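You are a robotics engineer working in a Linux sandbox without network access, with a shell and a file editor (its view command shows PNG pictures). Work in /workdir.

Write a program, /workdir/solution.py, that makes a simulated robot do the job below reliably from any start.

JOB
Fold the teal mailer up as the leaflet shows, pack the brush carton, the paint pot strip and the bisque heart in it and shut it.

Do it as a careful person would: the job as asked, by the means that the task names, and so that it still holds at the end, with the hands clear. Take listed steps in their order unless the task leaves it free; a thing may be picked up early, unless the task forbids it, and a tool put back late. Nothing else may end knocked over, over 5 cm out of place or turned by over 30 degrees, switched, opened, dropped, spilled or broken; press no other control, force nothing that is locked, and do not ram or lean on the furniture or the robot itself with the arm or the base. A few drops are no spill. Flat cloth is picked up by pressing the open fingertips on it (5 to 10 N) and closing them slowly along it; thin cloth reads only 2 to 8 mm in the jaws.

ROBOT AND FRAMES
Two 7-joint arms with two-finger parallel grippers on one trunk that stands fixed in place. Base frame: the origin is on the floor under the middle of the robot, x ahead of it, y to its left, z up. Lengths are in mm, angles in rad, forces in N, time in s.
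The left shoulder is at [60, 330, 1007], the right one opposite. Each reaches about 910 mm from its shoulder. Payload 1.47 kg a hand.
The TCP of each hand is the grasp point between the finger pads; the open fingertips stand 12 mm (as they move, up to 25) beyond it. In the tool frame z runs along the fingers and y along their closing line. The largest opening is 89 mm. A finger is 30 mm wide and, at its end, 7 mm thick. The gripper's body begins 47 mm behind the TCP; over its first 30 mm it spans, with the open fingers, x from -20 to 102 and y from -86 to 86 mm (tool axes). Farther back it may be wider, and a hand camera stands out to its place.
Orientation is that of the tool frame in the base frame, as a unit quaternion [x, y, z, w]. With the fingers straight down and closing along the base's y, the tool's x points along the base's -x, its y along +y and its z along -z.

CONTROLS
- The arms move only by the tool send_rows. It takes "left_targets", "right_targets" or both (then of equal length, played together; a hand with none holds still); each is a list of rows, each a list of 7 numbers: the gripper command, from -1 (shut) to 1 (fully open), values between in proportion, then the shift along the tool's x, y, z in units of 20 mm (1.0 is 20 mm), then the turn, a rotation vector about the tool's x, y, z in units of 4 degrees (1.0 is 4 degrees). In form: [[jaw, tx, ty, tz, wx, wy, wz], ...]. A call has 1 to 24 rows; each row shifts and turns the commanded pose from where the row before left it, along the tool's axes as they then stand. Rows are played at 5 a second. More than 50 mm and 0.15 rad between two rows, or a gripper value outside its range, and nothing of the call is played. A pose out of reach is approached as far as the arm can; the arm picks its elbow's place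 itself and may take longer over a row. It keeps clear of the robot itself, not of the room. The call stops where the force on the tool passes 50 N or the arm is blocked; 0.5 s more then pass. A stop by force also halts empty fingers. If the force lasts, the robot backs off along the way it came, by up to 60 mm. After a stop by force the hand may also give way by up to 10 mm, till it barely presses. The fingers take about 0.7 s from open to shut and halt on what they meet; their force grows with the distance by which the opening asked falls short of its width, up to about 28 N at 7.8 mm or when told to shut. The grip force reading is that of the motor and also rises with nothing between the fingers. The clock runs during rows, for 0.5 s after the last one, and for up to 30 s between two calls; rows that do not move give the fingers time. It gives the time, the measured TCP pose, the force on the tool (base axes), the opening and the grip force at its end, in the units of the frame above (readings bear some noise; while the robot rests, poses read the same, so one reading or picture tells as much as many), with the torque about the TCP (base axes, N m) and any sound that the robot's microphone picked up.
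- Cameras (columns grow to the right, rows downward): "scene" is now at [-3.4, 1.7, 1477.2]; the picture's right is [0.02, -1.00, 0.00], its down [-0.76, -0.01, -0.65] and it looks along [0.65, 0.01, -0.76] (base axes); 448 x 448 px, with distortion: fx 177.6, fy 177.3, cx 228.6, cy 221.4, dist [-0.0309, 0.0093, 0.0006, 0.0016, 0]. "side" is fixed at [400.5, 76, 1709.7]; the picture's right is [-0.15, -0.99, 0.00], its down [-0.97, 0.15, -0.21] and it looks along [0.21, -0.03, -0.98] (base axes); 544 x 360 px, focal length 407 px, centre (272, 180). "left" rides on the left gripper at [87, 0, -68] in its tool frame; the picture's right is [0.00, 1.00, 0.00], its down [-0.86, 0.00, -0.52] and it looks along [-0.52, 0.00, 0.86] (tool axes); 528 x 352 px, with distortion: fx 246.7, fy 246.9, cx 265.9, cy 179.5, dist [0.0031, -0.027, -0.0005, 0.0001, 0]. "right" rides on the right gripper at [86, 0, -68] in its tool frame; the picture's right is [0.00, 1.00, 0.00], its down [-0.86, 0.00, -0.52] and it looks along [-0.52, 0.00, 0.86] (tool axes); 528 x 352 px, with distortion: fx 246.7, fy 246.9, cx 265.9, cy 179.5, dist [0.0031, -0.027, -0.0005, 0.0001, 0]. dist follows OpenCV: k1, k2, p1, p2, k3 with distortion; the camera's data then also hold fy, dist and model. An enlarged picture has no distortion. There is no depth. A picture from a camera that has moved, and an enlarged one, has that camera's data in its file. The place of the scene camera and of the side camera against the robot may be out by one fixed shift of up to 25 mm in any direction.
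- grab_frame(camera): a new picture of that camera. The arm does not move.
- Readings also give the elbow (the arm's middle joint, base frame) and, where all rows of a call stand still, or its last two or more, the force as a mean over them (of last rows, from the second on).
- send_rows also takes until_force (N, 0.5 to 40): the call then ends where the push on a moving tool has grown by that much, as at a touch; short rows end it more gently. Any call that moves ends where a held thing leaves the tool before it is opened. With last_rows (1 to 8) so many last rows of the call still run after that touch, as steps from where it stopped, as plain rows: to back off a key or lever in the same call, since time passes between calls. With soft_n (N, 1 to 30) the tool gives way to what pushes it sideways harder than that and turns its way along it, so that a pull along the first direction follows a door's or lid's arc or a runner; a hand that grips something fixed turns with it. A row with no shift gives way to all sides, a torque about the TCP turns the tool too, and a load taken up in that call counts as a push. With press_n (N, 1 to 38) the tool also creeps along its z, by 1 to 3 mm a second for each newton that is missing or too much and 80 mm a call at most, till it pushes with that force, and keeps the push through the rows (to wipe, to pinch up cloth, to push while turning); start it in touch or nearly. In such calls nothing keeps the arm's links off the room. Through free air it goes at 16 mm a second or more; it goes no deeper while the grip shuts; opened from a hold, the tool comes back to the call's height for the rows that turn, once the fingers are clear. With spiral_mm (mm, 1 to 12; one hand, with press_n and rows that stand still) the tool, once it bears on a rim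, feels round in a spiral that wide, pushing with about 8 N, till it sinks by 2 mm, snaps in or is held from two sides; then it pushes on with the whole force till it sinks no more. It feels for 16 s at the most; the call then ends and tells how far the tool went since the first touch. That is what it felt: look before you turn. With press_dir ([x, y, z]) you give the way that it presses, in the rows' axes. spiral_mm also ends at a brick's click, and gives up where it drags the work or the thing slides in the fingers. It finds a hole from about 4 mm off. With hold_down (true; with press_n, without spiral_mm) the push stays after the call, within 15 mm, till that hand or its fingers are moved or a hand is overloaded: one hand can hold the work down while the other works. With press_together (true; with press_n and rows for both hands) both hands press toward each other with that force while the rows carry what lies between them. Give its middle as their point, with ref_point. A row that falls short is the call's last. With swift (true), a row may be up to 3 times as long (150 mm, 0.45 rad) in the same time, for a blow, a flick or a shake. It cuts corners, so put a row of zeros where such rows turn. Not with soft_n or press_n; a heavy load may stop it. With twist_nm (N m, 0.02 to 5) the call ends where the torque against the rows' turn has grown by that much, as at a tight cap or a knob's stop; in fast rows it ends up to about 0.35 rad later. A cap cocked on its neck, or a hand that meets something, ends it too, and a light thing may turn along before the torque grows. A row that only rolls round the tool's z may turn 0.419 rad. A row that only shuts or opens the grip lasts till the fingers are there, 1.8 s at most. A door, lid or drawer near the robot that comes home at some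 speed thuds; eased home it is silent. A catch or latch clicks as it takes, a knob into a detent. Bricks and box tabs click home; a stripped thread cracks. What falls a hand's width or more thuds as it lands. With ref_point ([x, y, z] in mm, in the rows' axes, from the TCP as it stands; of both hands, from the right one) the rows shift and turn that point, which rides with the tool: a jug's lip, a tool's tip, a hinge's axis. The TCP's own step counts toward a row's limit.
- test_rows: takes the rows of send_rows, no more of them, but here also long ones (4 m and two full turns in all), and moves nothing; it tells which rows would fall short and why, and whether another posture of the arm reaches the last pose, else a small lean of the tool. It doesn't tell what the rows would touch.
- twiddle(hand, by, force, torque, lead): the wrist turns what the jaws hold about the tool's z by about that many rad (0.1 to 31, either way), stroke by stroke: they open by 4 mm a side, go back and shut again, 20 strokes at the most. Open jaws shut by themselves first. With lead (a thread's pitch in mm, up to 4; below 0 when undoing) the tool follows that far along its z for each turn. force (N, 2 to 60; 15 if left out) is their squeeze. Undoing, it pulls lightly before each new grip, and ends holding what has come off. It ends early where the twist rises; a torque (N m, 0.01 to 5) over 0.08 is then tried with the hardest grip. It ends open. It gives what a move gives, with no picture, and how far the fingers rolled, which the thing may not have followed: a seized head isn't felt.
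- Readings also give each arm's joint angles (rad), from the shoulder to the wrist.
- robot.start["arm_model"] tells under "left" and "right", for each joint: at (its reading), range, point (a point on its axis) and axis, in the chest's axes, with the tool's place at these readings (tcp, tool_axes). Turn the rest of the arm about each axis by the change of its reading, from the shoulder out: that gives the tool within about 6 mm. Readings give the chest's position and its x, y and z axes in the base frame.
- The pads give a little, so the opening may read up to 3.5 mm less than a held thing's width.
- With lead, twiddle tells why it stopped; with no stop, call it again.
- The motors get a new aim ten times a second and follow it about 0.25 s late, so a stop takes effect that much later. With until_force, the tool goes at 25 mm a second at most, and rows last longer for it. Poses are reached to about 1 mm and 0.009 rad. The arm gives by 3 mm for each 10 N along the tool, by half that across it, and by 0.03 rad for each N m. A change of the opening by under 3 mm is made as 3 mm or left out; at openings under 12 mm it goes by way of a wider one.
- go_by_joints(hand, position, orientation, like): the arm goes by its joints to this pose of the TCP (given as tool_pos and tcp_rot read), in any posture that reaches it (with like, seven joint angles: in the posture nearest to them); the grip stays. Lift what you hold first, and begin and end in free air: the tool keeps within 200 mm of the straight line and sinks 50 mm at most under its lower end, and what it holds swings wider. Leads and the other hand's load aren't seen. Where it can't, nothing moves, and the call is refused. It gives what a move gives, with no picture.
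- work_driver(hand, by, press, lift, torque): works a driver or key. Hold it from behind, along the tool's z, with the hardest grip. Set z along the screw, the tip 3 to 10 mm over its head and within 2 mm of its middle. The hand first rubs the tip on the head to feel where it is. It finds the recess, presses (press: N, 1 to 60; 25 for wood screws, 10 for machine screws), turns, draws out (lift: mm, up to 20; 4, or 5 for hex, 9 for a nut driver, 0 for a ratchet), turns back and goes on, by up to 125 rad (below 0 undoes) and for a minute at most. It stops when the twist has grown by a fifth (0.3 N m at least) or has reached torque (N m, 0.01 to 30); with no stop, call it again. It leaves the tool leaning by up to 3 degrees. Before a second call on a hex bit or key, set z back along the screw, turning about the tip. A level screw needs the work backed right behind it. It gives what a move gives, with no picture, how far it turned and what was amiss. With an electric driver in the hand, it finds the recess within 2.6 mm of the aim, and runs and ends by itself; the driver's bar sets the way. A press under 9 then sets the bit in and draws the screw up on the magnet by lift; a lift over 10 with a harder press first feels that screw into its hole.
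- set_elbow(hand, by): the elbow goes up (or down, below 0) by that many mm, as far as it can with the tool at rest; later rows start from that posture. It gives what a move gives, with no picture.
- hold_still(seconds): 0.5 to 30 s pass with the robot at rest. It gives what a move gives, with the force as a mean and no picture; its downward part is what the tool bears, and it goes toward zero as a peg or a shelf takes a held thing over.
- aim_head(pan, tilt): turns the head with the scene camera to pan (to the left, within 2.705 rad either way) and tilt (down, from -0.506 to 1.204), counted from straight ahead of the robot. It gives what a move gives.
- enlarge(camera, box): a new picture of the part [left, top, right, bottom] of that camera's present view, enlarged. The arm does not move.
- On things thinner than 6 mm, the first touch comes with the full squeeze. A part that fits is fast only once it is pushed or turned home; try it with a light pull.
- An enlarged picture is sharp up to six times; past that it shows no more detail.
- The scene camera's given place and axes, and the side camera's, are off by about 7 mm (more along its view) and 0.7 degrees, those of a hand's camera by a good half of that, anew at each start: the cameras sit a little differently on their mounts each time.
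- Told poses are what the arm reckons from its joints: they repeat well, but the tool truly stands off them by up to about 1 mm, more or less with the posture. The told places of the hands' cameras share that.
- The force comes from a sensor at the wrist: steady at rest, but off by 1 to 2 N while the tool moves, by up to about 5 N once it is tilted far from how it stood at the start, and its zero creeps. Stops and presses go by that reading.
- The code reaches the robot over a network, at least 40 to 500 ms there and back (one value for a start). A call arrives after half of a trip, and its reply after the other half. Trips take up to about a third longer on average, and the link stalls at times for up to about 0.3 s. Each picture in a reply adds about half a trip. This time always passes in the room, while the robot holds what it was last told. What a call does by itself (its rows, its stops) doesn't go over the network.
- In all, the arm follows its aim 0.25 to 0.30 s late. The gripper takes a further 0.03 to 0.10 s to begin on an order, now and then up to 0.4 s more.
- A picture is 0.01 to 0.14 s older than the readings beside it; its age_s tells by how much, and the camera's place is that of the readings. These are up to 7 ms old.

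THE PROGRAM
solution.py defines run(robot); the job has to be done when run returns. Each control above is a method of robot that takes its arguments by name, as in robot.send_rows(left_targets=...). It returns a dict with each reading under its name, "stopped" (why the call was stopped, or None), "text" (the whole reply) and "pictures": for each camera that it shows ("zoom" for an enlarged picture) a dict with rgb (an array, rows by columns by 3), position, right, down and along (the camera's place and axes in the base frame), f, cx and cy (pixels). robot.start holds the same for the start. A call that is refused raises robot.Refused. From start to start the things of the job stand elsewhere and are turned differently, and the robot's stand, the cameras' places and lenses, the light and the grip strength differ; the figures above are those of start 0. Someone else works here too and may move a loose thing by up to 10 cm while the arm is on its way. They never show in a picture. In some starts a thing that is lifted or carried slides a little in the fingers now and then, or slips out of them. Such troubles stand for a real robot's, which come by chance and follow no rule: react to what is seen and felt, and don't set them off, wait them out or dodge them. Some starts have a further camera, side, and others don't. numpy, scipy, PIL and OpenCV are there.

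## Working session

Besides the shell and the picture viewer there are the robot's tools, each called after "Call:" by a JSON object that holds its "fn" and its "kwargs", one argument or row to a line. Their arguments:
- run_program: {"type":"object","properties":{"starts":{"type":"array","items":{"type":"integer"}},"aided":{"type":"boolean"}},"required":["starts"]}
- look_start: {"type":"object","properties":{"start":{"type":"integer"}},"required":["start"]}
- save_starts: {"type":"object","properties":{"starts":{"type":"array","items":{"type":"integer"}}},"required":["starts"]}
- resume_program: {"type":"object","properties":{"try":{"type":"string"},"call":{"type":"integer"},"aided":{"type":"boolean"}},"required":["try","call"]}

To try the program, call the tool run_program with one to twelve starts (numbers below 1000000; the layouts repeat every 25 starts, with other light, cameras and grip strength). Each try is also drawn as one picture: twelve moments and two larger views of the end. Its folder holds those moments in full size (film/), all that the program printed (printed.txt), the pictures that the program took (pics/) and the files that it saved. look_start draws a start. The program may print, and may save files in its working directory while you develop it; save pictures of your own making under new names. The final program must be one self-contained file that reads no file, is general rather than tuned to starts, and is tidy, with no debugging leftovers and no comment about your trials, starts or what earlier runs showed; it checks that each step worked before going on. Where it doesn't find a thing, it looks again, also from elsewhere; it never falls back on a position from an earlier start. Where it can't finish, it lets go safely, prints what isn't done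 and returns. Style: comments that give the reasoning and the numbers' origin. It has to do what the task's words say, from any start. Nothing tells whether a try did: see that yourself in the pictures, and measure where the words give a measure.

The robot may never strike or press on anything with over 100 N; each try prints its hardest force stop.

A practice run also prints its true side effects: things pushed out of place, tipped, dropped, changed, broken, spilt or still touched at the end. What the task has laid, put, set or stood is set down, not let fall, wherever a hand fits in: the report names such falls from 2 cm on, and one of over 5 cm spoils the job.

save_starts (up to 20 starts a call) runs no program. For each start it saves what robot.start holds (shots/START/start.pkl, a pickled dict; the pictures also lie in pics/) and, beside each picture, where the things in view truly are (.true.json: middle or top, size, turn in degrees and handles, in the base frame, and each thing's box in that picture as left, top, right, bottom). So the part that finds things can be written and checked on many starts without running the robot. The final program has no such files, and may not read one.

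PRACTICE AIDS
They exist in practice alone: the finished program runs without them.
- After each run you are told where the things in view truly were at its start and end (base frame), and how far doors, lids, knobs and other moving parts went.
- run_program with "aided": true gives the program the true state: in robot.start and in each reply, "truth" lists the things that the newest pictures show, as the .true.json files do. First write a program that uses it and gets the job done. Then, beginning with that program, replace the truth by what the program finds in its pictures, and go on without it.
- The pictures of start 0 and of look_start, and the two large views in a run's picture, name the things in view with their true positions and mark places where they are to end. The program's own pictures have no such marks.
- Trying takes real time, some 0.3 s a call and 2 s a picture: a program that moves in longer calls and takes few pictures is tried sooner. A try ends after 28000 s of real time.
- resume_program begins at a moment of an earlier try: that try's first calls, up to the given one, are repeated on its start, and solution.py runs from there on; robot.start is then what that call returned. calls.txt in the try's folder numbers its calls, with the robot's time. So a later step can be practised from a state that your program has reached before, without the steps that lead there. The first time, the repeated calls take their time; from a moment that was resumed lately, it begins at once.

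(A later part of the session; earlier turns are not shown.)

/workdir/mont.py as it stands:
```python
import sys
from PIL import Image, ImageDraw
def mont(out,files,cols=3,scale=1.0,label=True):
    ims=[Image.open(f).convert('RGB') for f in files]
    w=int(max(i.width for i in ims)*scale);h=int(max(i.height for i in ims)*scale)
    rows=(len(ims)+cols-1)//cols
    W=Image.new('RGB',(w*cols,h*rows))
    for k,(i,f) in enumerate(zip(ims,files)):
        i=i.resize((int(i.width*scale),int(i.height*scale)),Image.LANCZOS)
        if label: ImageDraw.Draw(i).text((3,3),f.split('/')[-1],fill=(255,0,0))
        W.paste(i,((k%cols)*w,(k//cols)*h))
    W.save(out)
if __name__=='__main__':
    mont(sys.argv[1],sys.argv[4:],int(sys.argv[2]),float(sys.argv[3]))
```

View /workdir/v/lay.png

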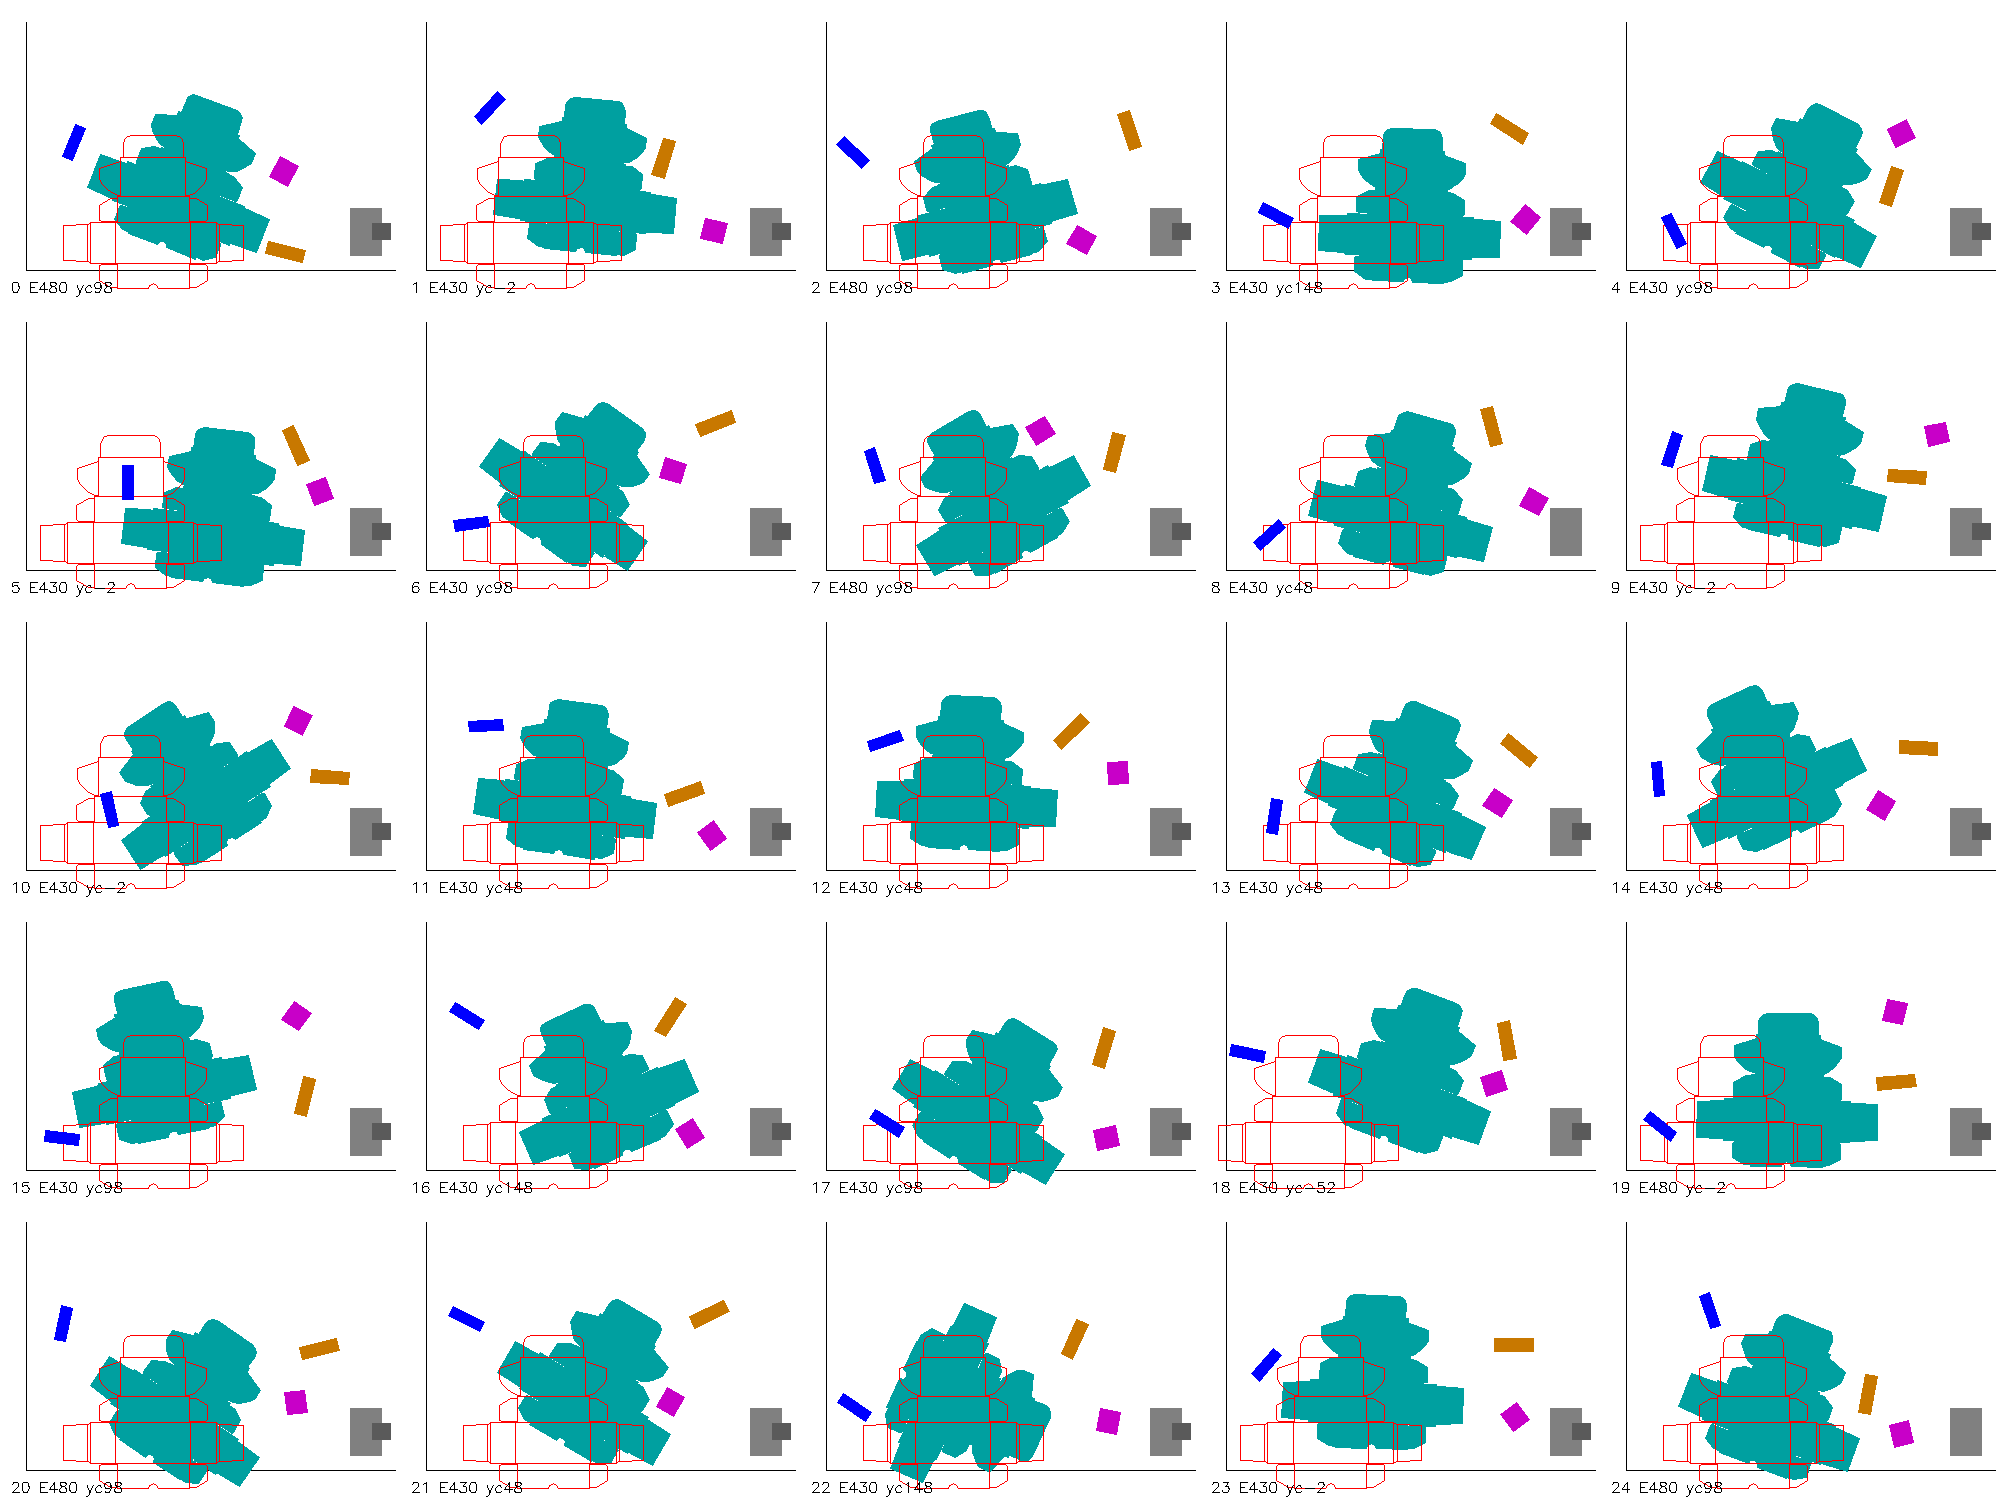

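```bash
cd /workdir; python3 mont.py v/a.png 3 1 shots/{3,8,11,17,22,24}/pics/000_right.png shots/{3,8,22}/pics/000_left.png
```

```text
(no output)
```

View /workdir/v/a.png

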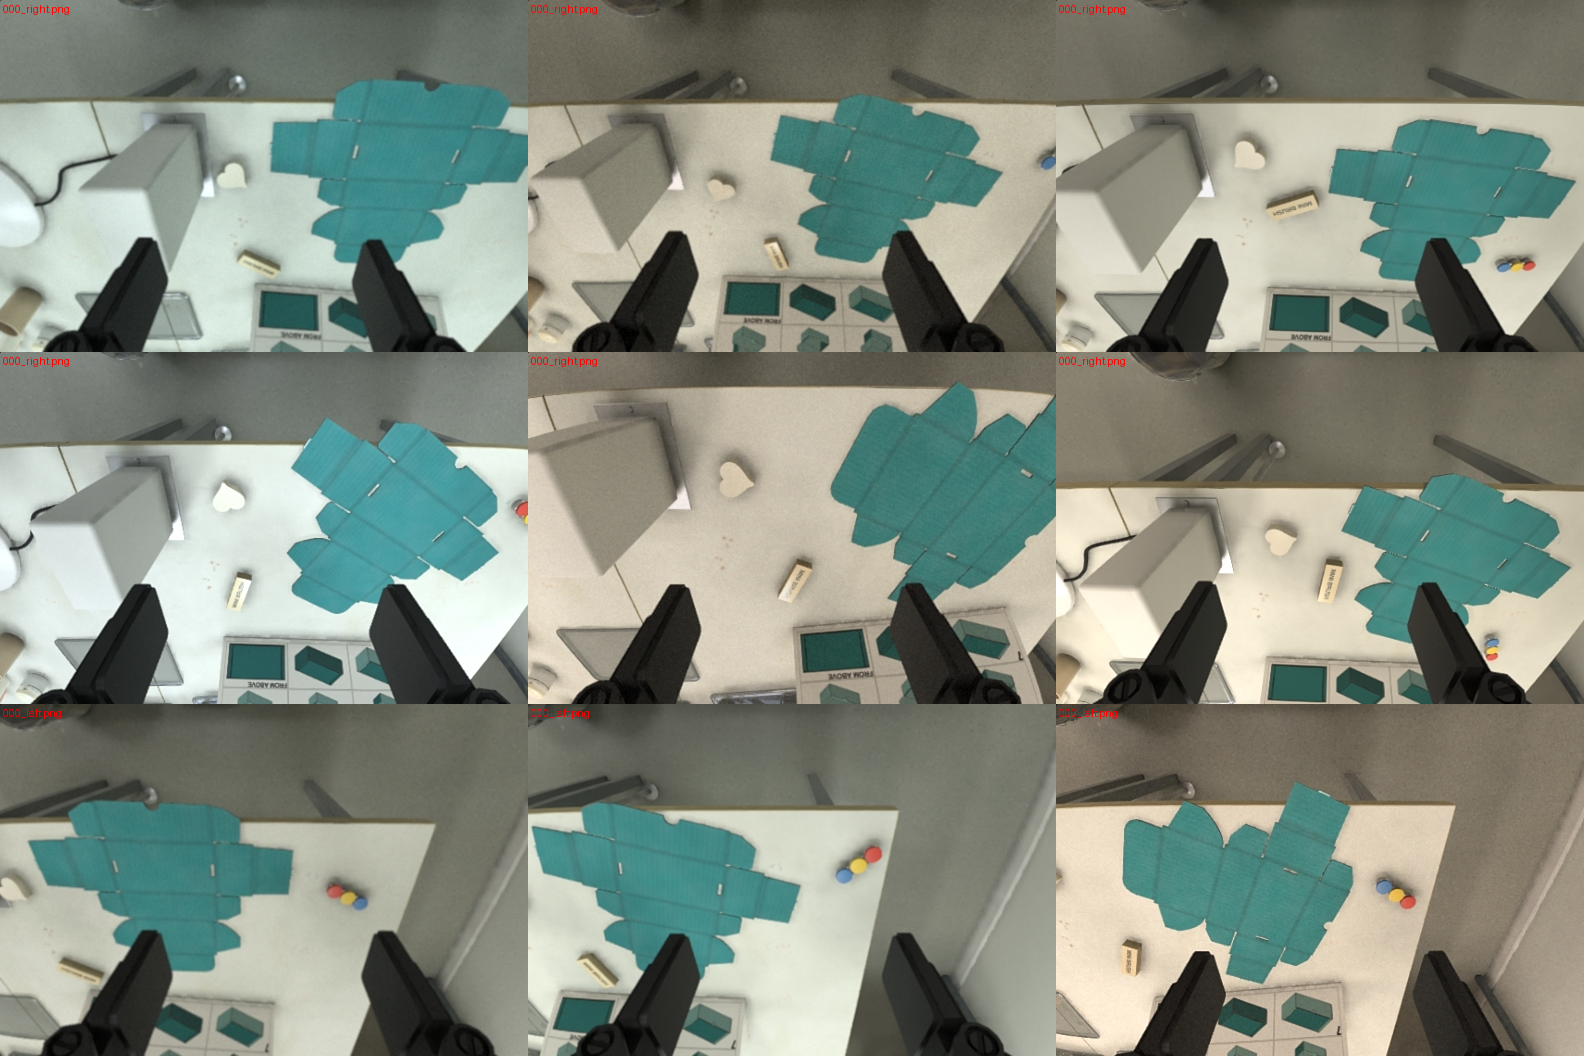

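```bash
cd /workdir
python3 - <<'E'
import pickle,numpy as np
for s in (0,22,7,15):
    d=pickle.load(open(f'/workdir/shots/{s}/start.pkl','rb'))
    print(s,d['left_tool_pos'],d['right_tool_pos'],d['left_joint angles'],d['right_joint angles'],d['head pan, tilt'] if 'head pan, tilt' in d else '')
print([k for k in d]); print({k:(v if k!='rgb' else v.shape) for k,v in d['pictures']['left'].items()}); print(d['chest position'],d['chest axes'])
E
cat runs/047_start12/pics/318_zoom.json; python3 - <<'E'
import pickle,numpy as np
P=np.array([[*pickle.load(open(f'/workdir/shots/{s}/start.pkl','rb'))['left_tool_pos'],*pickle.load(open(f'/workdir/shots/{s}/start.pkl','rb'))['right_tool_pos']] for s in range(25)]); print(P.min(0),P.max(0))
E
```

```text
0 [430.9, 169.7, 1033.5] [428.8, -174.1, 1026.0] [0.689, -0.262, -0.25, 2.114, -0.066, 1.283, -2.674] [1.435, -0.442, -0.871, 2.129, -0.344, 1.323, -2.44] [0.017, 0.867]
22 [441.0, 283.8, 1028.9] [512.6, -85.5, 1013.0] [0.962, -0.44, -0.702, 2.178, -0.288, 1.319, -2.761] [0.103, 0.136, 0.421, 1.758, -0.058, 1.26, -2.604] [0.269, 0.735]
7 [437.8, 150.1, 998.8] [412.1, -210.7, 1088.5] [0.693, -0.195, -0.23, 2.152, -0.047, 1.18, -2.656] [1.384, -0.571, -0.777, 2.033, -0.387, 1.539, -2.436] [0.19, 0.979]
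15 [437.8, 273.2, 992.3] [439.3, -145.8, 1010.7] [1.328, -0.62, -0.97, 2.253, -0.518, 1.311, -2.536] [1.454, -0.312, -0.895, 2.107, -0.257, 1.246, -2.473] [0.091, 0.963]
['stopped', 'text', 'time', 'left_tool_pos', 'left_tcp_rot', 'left_force', 'left_wrist_torque', 'left_grip_width', 'left_gripper_force', 'left_joint angles', 'left_elbow', 'right_tool_pos', 'right_tcp_rot', 'right_force', 'right_wrist_torque', 'right_grip_width', 'right_gripper_force', 'right_joint angles', 'right_elbow', 'chest position', 'chest axes', 'head pan, tilt', 'pictures', 'arm_model']
{'position': array([ 350.6,  273.1, 1059.6]), 'right': array([-1.1e-03,  1.0e+00, -2.0e-04]), 'down': array([0.8559, 0.001 , 0.5172]), 'along': array([ 5.172e-01,  4.000e-04, -8.559e-01]), 'f': 246.7, 'cx': 265.9, 'cy': 179.5, 'fy': 246.9, 'dist': array([ 0.0031, -0.027 , -0.0005,  0.0001,  0.    ]), 'model': 'radial', 'age_s': 0.026, 'rgb': (352, 528, 3)}
[0.0, 0.1, 1007.0] [[1.0, 0.0, 0.0], [0.0, 1.0, 0.0], [0.0, 0.0, 1.0]]
{"position": [-1.4, -3.7, 1479.8], "right": [-0.0361, -0.9993, 0.0], "down": [-0.7455, 0.0269, -0.666], "along": [0.6656, -0.024, -0.7459], "f": 1497.1, "cx": 489.6, "cy": 227.0, "age_s": 0.132}[ 362.    41.1  983.6  380.2 -322.7  991.2] [ 514.5  283.8 1089.1  512.6  -85.5 1092.2]
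```

```bash
cd /workdir; ls; cat lib1.py
```

```text
__pycache__
all.sh
body.py
chk.py
dry.py
lib0.py
lib1.py
mk.sh
model.py
mont.py
pics
pr.sh
runs
scan.py
shots
solution.py
start0
steps.py
steps_047.py
t1.py
t2.py
t3.py
t4.py
t5.py
t6.py
v
vis.py
import numpy as np, pickle
from scipy.spatial.transform import Rotation as Rot
def unit(v): v=np.asarray(v,float); return v/np.linalg.norm(v)
def rz(d): return Rot.from_euler('z',d,degrees=True).as_matrix()
def az(d): return np.array([np.cos(np.radians(d)),np.sin(np.radians(d)),0])
def orient(spin,lx,ly):
    """spin: azimuth of the camera side; (lx,ly): lean of the body in degrees toward +x,+y"""
    x=az(spin); z=np.array([0,0,-1.]); R=np.column_stack([x,np.cross(z,x),z])
    return Rot.from_rotvec(np.radians([-ly,lx,0])).as_matrix()@R
def params(R,near):
    up=-R[:,2]; a=np.degrees(np.arccos(np.clip(up[2],-1,1))); n=np.hypot(up[0],up[1])
    lx,ly=(up[:2]/n*a) if n>1e-9 else (0,0)
    x=Rot.from_rotvec(np.radians([ly,-lx,0])).as_matrix()@R[:,0]
    s=np.degrees(np.arctan2(x[1],x[0])); s+=360*np.round((near-s)/360)
    return np.array([s,lx,ly])
def tiplen(w):
    a=np.arcsin(np.clip((w/2-8.9)/55,-1,1)); return 55*np.cos(a)-29.8
SH={'front wall':'F','back wall':'B','lid':'LID','tuck flap':'T','left front ear':'lfe','right front ear':'rfe','left back ear':'lbe','right back ear':'rbe','left outer wall':'lo','right outer wall':'ro','left wall top':'lt','right wall top':'rt','left inner wall':'li','right inner wall':'ri','left lid wing':'lw','right lid wing':'rw'}
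def truth(r):
    th={t['name']:t for t in r.get('truth',[])}
    m=th.get('teal mailer')
    s='' if m is None else f"M{[int(v) for v in m['centre']]} {m['yaw']+90:.0f} t{m['tilt']} "
    return s+' '.join(f"{v}={th['teal mailer '+k]['now']:.0f}" for k,v in SH.items() if 'teal mailer '+k in th and abs(th['teal mailer '+k]['now'])>0.4)
ARM0={'left': {'at': [0.68871, -0.26215, -0.24906, 2.11342, -0.06685, 1.28264, -2.67454], 'range': [[-3.05433, 3.05433], [-2.02458, 2.05949], [-3.05433, 3.05433], [-0.05236, 3.15905], [-3.05433, 3.05433], [-1.65806, 3.10669], [-3.05433, 3.05433]], 'point': [[60.0, 330.0, 0.0], [60.0, 330.0, 0.0], [1.4, 378.2, 283.0], [47.5, 357.0, 296.2], [362.8, 204.0, 273.2], [362.8, 204.0, 273.2], [430.7, 169.8, 176.2]], 'axis': [[0.0, 0.0, -1.0], [0.6355, 0.7721, 0.0], [0.2001, -0.1647, -0.9658], [0.4321, 0.8996, -0.0639], [-0.8564, 0.4315, 0.2837], [0.45, 0.893, 0.0001], [-0.0005, 0.0001, 1.0]], 'tcp': [430.8, 169.7, 26.4], 'tool_axes': [[-1.0, -0.0004, -0.0005], [-0.0004, 1.0, -0.0001], [0.0005, -0.0001, -1.0]]}, 'right': {'at': [1.43536, -0.44209, -0.87057, 2.13017, -0.344, 1.32296, -2.4398], 'range': [[-3.05433, 3.05433], [-2.02458, 2.05949], [-3.05433, 3.05433], [-0.05236, 3.15905], [-3.05433, 3.05433], [-1.65806, 3.10669], [-3.05433, 3.05433]], 'point': [[60.0, -330.0, 0.0], [60.0, -330.0, 0.0], [43.1, -454.2, 264.8], [87.0, -429.3, 279.3], [370.9, -223.1, 265.8], [370.9, -223.1, 265.8], [428.8, -174.0, 168.7]], 'axis': [[0.0, 0.0, 1.0], [-0.9908, 0.1351, 0.0], [-0.0578, -0.4239, 0.9038], [-0.5452, 0.7718, 0.3272], [0.7395, 0.6266, -0.2459], [-0.6464, 0.763, 0.0003], [-0.0006, -0.0002, -1.0]], 'tcp': [428.7, -174.0, 18.9], 'tool_axes': [[-1.0, -0.0011, 0.0006], [-0.0011, 1.0, -0.0002], [-0.0006, -0.0002, -1.0]]}}
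def fk(m,j):
    R=np.eye(3); t=np.zeros(3); pts=[];axs=[]
    for p,a,d in zip(np.array(m['point']),np.array(m['axis']),np.array(j)-m['at']):
        pts.append(R@p+t); axs.append(R@a)
        Q=Rot.from_rotvec(a*d).as_matrix(); t=R@(p-Q@p)+t; R=R@Q
    return R@m['tcp']+t,R@np.array(m['tool_axes']).T,np.array(pts),np.array(axs)
def track(m,j,p,R):
    for _i in range(8):
        t,Q,pts,ax=fk(m,j); e=np.r_[(p-t)/1000,Rot.from_matrix(R@Q.T).as_rotvec()]; J=np.vstack([np.cross(ax,t-pts).T/1000,ax.T])
        if np.abs(e).max()<1e-4: break
        d=J.T@np.linalg.solve(J@J.T+1e-5*np.eye(6),e); j=j+d*min(1,0.3/np.abs(d).max())
    return j,J
def swivel(m,j):
    pts=fk(m,j)[2]; u=unit(pts[5]-pts[0]); side=unit(np.cross([0,0,1],u)); e=pts[3]-pts[0]
    return np.degrees(np.arctan2(e@side,e@np.cross(u,side)))*np.sign(pts[0][1])
class Bot:
    """state per hand: [x,y,z of fingertip, spin,lx,ly, opening] in the base frame"""
    def __init__(s,robot):
        s.r=robot; s.last=robot.start; s.q={}
        for h,sg in(('left',1),('right',-1)):
            j7=s.last[h+'_joint angles'][6]
            w=s.last[h+'_grip_width']
            s.q[h]=np.array([0,0,0,180+sg*np.degrees(j7+2.6),0,0,w if w>2 else 0]); s.sync(h)
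        s.o=np.array([0,0,750.]); s.yaw=0; s.edge=430; s.A={}; s.log=[]
        s.cams={k:v for k,v in robot.start.get('pictures',{}).items() if k in('scene','side')}
    def sync(s,h):
        R=Rot.from_quat(s.last[h+'_tcp_rot']).as_matrix(); q=s.q[h]
        q[:3]=np.array(s.last[h+'_tool_pos'])+R[:,2]*tiplen(q[6]); q[3:6]=params(R,q[3])
    def aid(s):
        if not any(t['name']=='teal mailer' for t in s.last.get('truth',[])): s.last={**s.last,'truth':s.r.grab_frame(camera='side')['truth']}
        m={t['name']:t for t in s.last['truth']}['teal mailer']; s.o=np.array([*m['centre'][:2],750.]); s.yaw=m['yaw']+90
    def base(s,b):
        R=rz(s.yaw); return np.array([*(s.o+R@b[:3]),b[3]+s.yaw,*(R[:2,:2]@b[4:6]),b[6]])
    def box(s,q):
        R=rz(-s.yaw); return np.array([*(R@(q[:3]-s.o)),q[3]-s.yaw,*(R[:2,:2]@q[4:6]),q[6]])
    def at(s,h): return s.box(s.q[h])
    def full(s,prev,w):
        b=prev.copy()
        for i,v in enumerate(w):
            if v is not None: b[i]=v
        return b
    def tcp(s,q):
        R=orient(*q[3:6]); return q[:3]-R[:,2]*tiplen(q[6]),R
    def exp(s,**a): pass
    def check(s,seq,c,kw): pass
    def move(s,left=None,right=None,step=35,turn=7,c=0,**kw):
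        """each: list of waypoints (x,y,z,spin,lx,ly,w) in the box frame; None keeps"""
        ways={h:w for h,w in(('left',left),('right',right)) if w is not None}
        ways={h:(w if isinstance(w,list) else [w]) for h,w in ways.items()}
        N=max(map(len,ways.values())); seq={h:[s.q[h].copy()] for h in ways}
        for i in range(N):
            tg={h:s.base(s.full(s.box(seq[h][-1]),w[i] if i<len(w) else ())) for h,w in ways.items()}
            n=1
            for h in ways:
                a,b=seq[h][-1],tg[h]; d=b-a
                n=max(n,np.linalg.norm(d[:3])/step,(abs(d[3])+np.linalg.norm(d[4:6]))/turn,abs(d[6])/max(step,3))
            n=int(np.ceil(n-1e-6))
            for h in ways:
                a=seq[h][-1]; seq[h]+=[a+(tg[h]-a)*(k+1)/n for k in range(n)]
        for h in ways:
            for q in seq[h]:
                p,R=s.tcp(q); k=59+27*np.sin(np.pi/2*q[6]/89)
                P=np.array([(x,y,z) for x,a,z in((102,17,-53),(130,17,-80),(130,17,-126),(8,k,-54),(-8,k,-54),(37,56,-90),(-37,56,-90),(26,54,-58),(-26,54,-58)) for y in(-a,a)])@R.T+p
                if ((P[:,2]<753)&(P[:,0]>s.edge-3)).any(): print('GUARD',h,s.box(q).round()); raise SystemExit
        s.check(seq,c,kw)
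        rows={}
        for h in ways:
            P=[s.tcp(q) for q in seq[h]]
            rows[h]=[[float(v) for v in(np.clip(q[6]/44.4-1,-1,1),*(R0.T@(p1-p0)/20),*(np.degrees(Rot.from_matrix(R0.T@R1).as_rotvec())/4))] for (p0,R0),(p1,R1),q in zip(P,P[1:],seq[h][1:])]
        n=len(next(iter(rows.values())))
        for i in range(0,n,24):
            s.last=s.r.send_rows(**{h+'_targets':r[i:i+24] for h,r in rows.items()},**kw)
            for h in ways: s.q[h]=seq[h][min(i+24,n)].copy(); s.log.append((h,s.last.get('time'),list(s.last[h+'_joint angles'])))
            if s.last['stopped']:
                if 'as was asked' not in s.last['stopped']: print('STOP',s.last['stopped'][:200])
                for h in ways: s.sync(h)
                return s.last
        for h in ways:
            e=np.linalg.norm(s.tcp(s.q[h])[0]-s.last[h+'_tool_pos'])
            if e>1.5 and np.linalg.norm(s.last[h+'_force'])<2 and 'press_n' not in kw: s.sync(h)
            if e>7: print('SHORT',h,round(e,1),s.last[h+'_joint angles'],s.last[h+'_elbow'],[l for l in s.last['text'].split('\n') if ':' not in l or 'short' in l])
            if e>25: raise SystemExit
        return s.last
    def L(s,*w,**kw): return s.move(left=list(w) if isinstance(w[0],tuple) else [w],**kw)
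    def R(s,*w,**kw): return s.move(right=list(w) if isinstance(w[0],tuple) else [w],**kw)
    def H(s,h,*w,**kw): return s.move(**{h:list(w) if isinstance(w[0],tuple) else [w]},**kw)
    def press(s,h,n,d=(0,0,-1),rows=5):
        R=orient(*s.q[h][3:6]); j=float(np.clip(s.q[h][6]/44.4-1,-1,1))
        s.last=s.r.send_rows(**{h+'_targets':[[j,0,0,0,0,0,0]]*rows},press_n=n,press_dir=[float(v) for v in R.T@rz(s.yaw)@np.array(d,float)],hold_down=True); s.sync(h)
    def elbow(s,h,goal):
        m=ARM0[h]; j=np.array(s.last[h+'_joint angles']); p,R=fk(m,j)[:2]; way=[j]; a0=swivel(m,j)
        if abs(a0-goal)<8: return
        for i in range(300):
            a=swivel(m,j)
            if abs(a-goal)<2: break
            n=np.linalg.svd(track(m,j,p,R)[1])[2][-1]*0.04
            j=track(m,j+n*np.sign((swivel(m,j+n*0.1)-a)*(goal-a)),p,R)[0]
            if np.abs(j-way[-1]).max()>0.6: way.append(j)
        if np.abs(j-way[-1]).max()>0.1: way.append(j)
        P,Q=s.tcp(s.q[h])
        for j in way[1:]: s.last=s.r.go_by_joints(hand=h,position=P.tolist(),orientation=Rot.from_matrix(Q).as_quat().tolist(),like=j.tolist())
        s.log.append((h,s.last.get('time'),list(s.last[h+'_joint angles'])))
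        s.say(f"elbow {a0:.0f}>{swivel(m,s.last[h+'_joint angles']):.0f} in {len(way)-1}",h[0])
    def still(s,t=0.5): s.last=s.r.hold_still(seconds=t)
    def meas(s,h):
        r=s.last; R=Rot.from_quat(r[h+'_tcp_rot']).as_matrix()
        return rz(-s.yaw)@(np.array(r[h+'_tool_pos'])+R[:,2]*tiplen(r[h+'_grip_width'])-s.o)
    def force(s,h): return rz(-s.yaw)@np.array(s.last.get(h+'_mean force',s.last[h+'_force']))
    def say(s,tag,hs='lr'):
        r=s.last; out=['%.0f'%r.get('time',0),tag]
        for h in('left','right'):
            if h[0] in hs: out.append(f"{h[0]}({' '.join('%.1f'%v for v in s.meas(h))}) F({' '.join('%.1f'%v for v in s.force(h))})")
        snd=[l for l in r['text'].split('\n') if 'sound' in l or 'heard' in l or 'click' in l]
        print(*out,truth(r),*snd); s.note()
    def note(s): s.A.update({SH[t['name'][12:]]:t['now'] for t in s.last.get('truth',[]) if t['name'][12:] in SH})
    def zoom(s,cam='scene',p=(0,0,20),half=150):
        if cam not in s.cams: s.cams[cam]=s.r.grab_frame(camera=cam)['pictures'][cam]
        z=s.cams[cam]
        d=s.o+rz(s.yaw)@np.array(p,float)-z['position']; k=z['f']/(d@z['along'])
        u=z['cx']+k*(d@z['right']); v=z['cy']+k*(d@z['down']); w=half*k
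        r=s.r.enlarge(camera=cam,box=[int(u-w),int(v-w),int(u+w),int(v+w)]); s.last={**s.last,'truth':r.get('truth',[])}; return r
    def snap(s,cam):
        r=s.r.grab_frame(camera=cam); s.last={**s.last,'truth':r.get('truth',[])}; return r['pictures'][cam]
_=None
TIPPTS=np.array([(x,y,0) for x in(-15,15) for y in(-7,7)]+[(x,y,-10) for x in(-10,10) for y in(-15,15)],float)
def touch(p,n,spin,lx,ly):
    """tip state such that the shut fingertip touches the plane through p (normal n toward the finger)"""
    n=unit(n); P=TIPPTS@orient(spin,lx,ly).T
    return (*(np.array(p,float)-n*(P@n).min()),spin,lx,ly)
def wall(a,r,y,spin,lx,ly,g=1):
    t=np.radians(a); n=np.array([g*np.sin(t),0,-np.cos(t)])
    return touch(np.array([g*(45.5+r*np.cos(t)),y,1.5+r*np.sin(t)])+1.5*n,n,spin,lx,ly)
def swing(q,pt,axis,a,b=None):
    """state q carried about a hinge by a degrees, the hand itself turning by b"""
    f=lambda d:Rot.from_rotvec(np.radians(d)*np.array(axis,float)).as_matrix()
    return (*(np.array(pt)+f(a)@(np.array(q[:3])-pt)),*params(f(a if b is None else b)@orient(*q[3:6]),q[3]))
```

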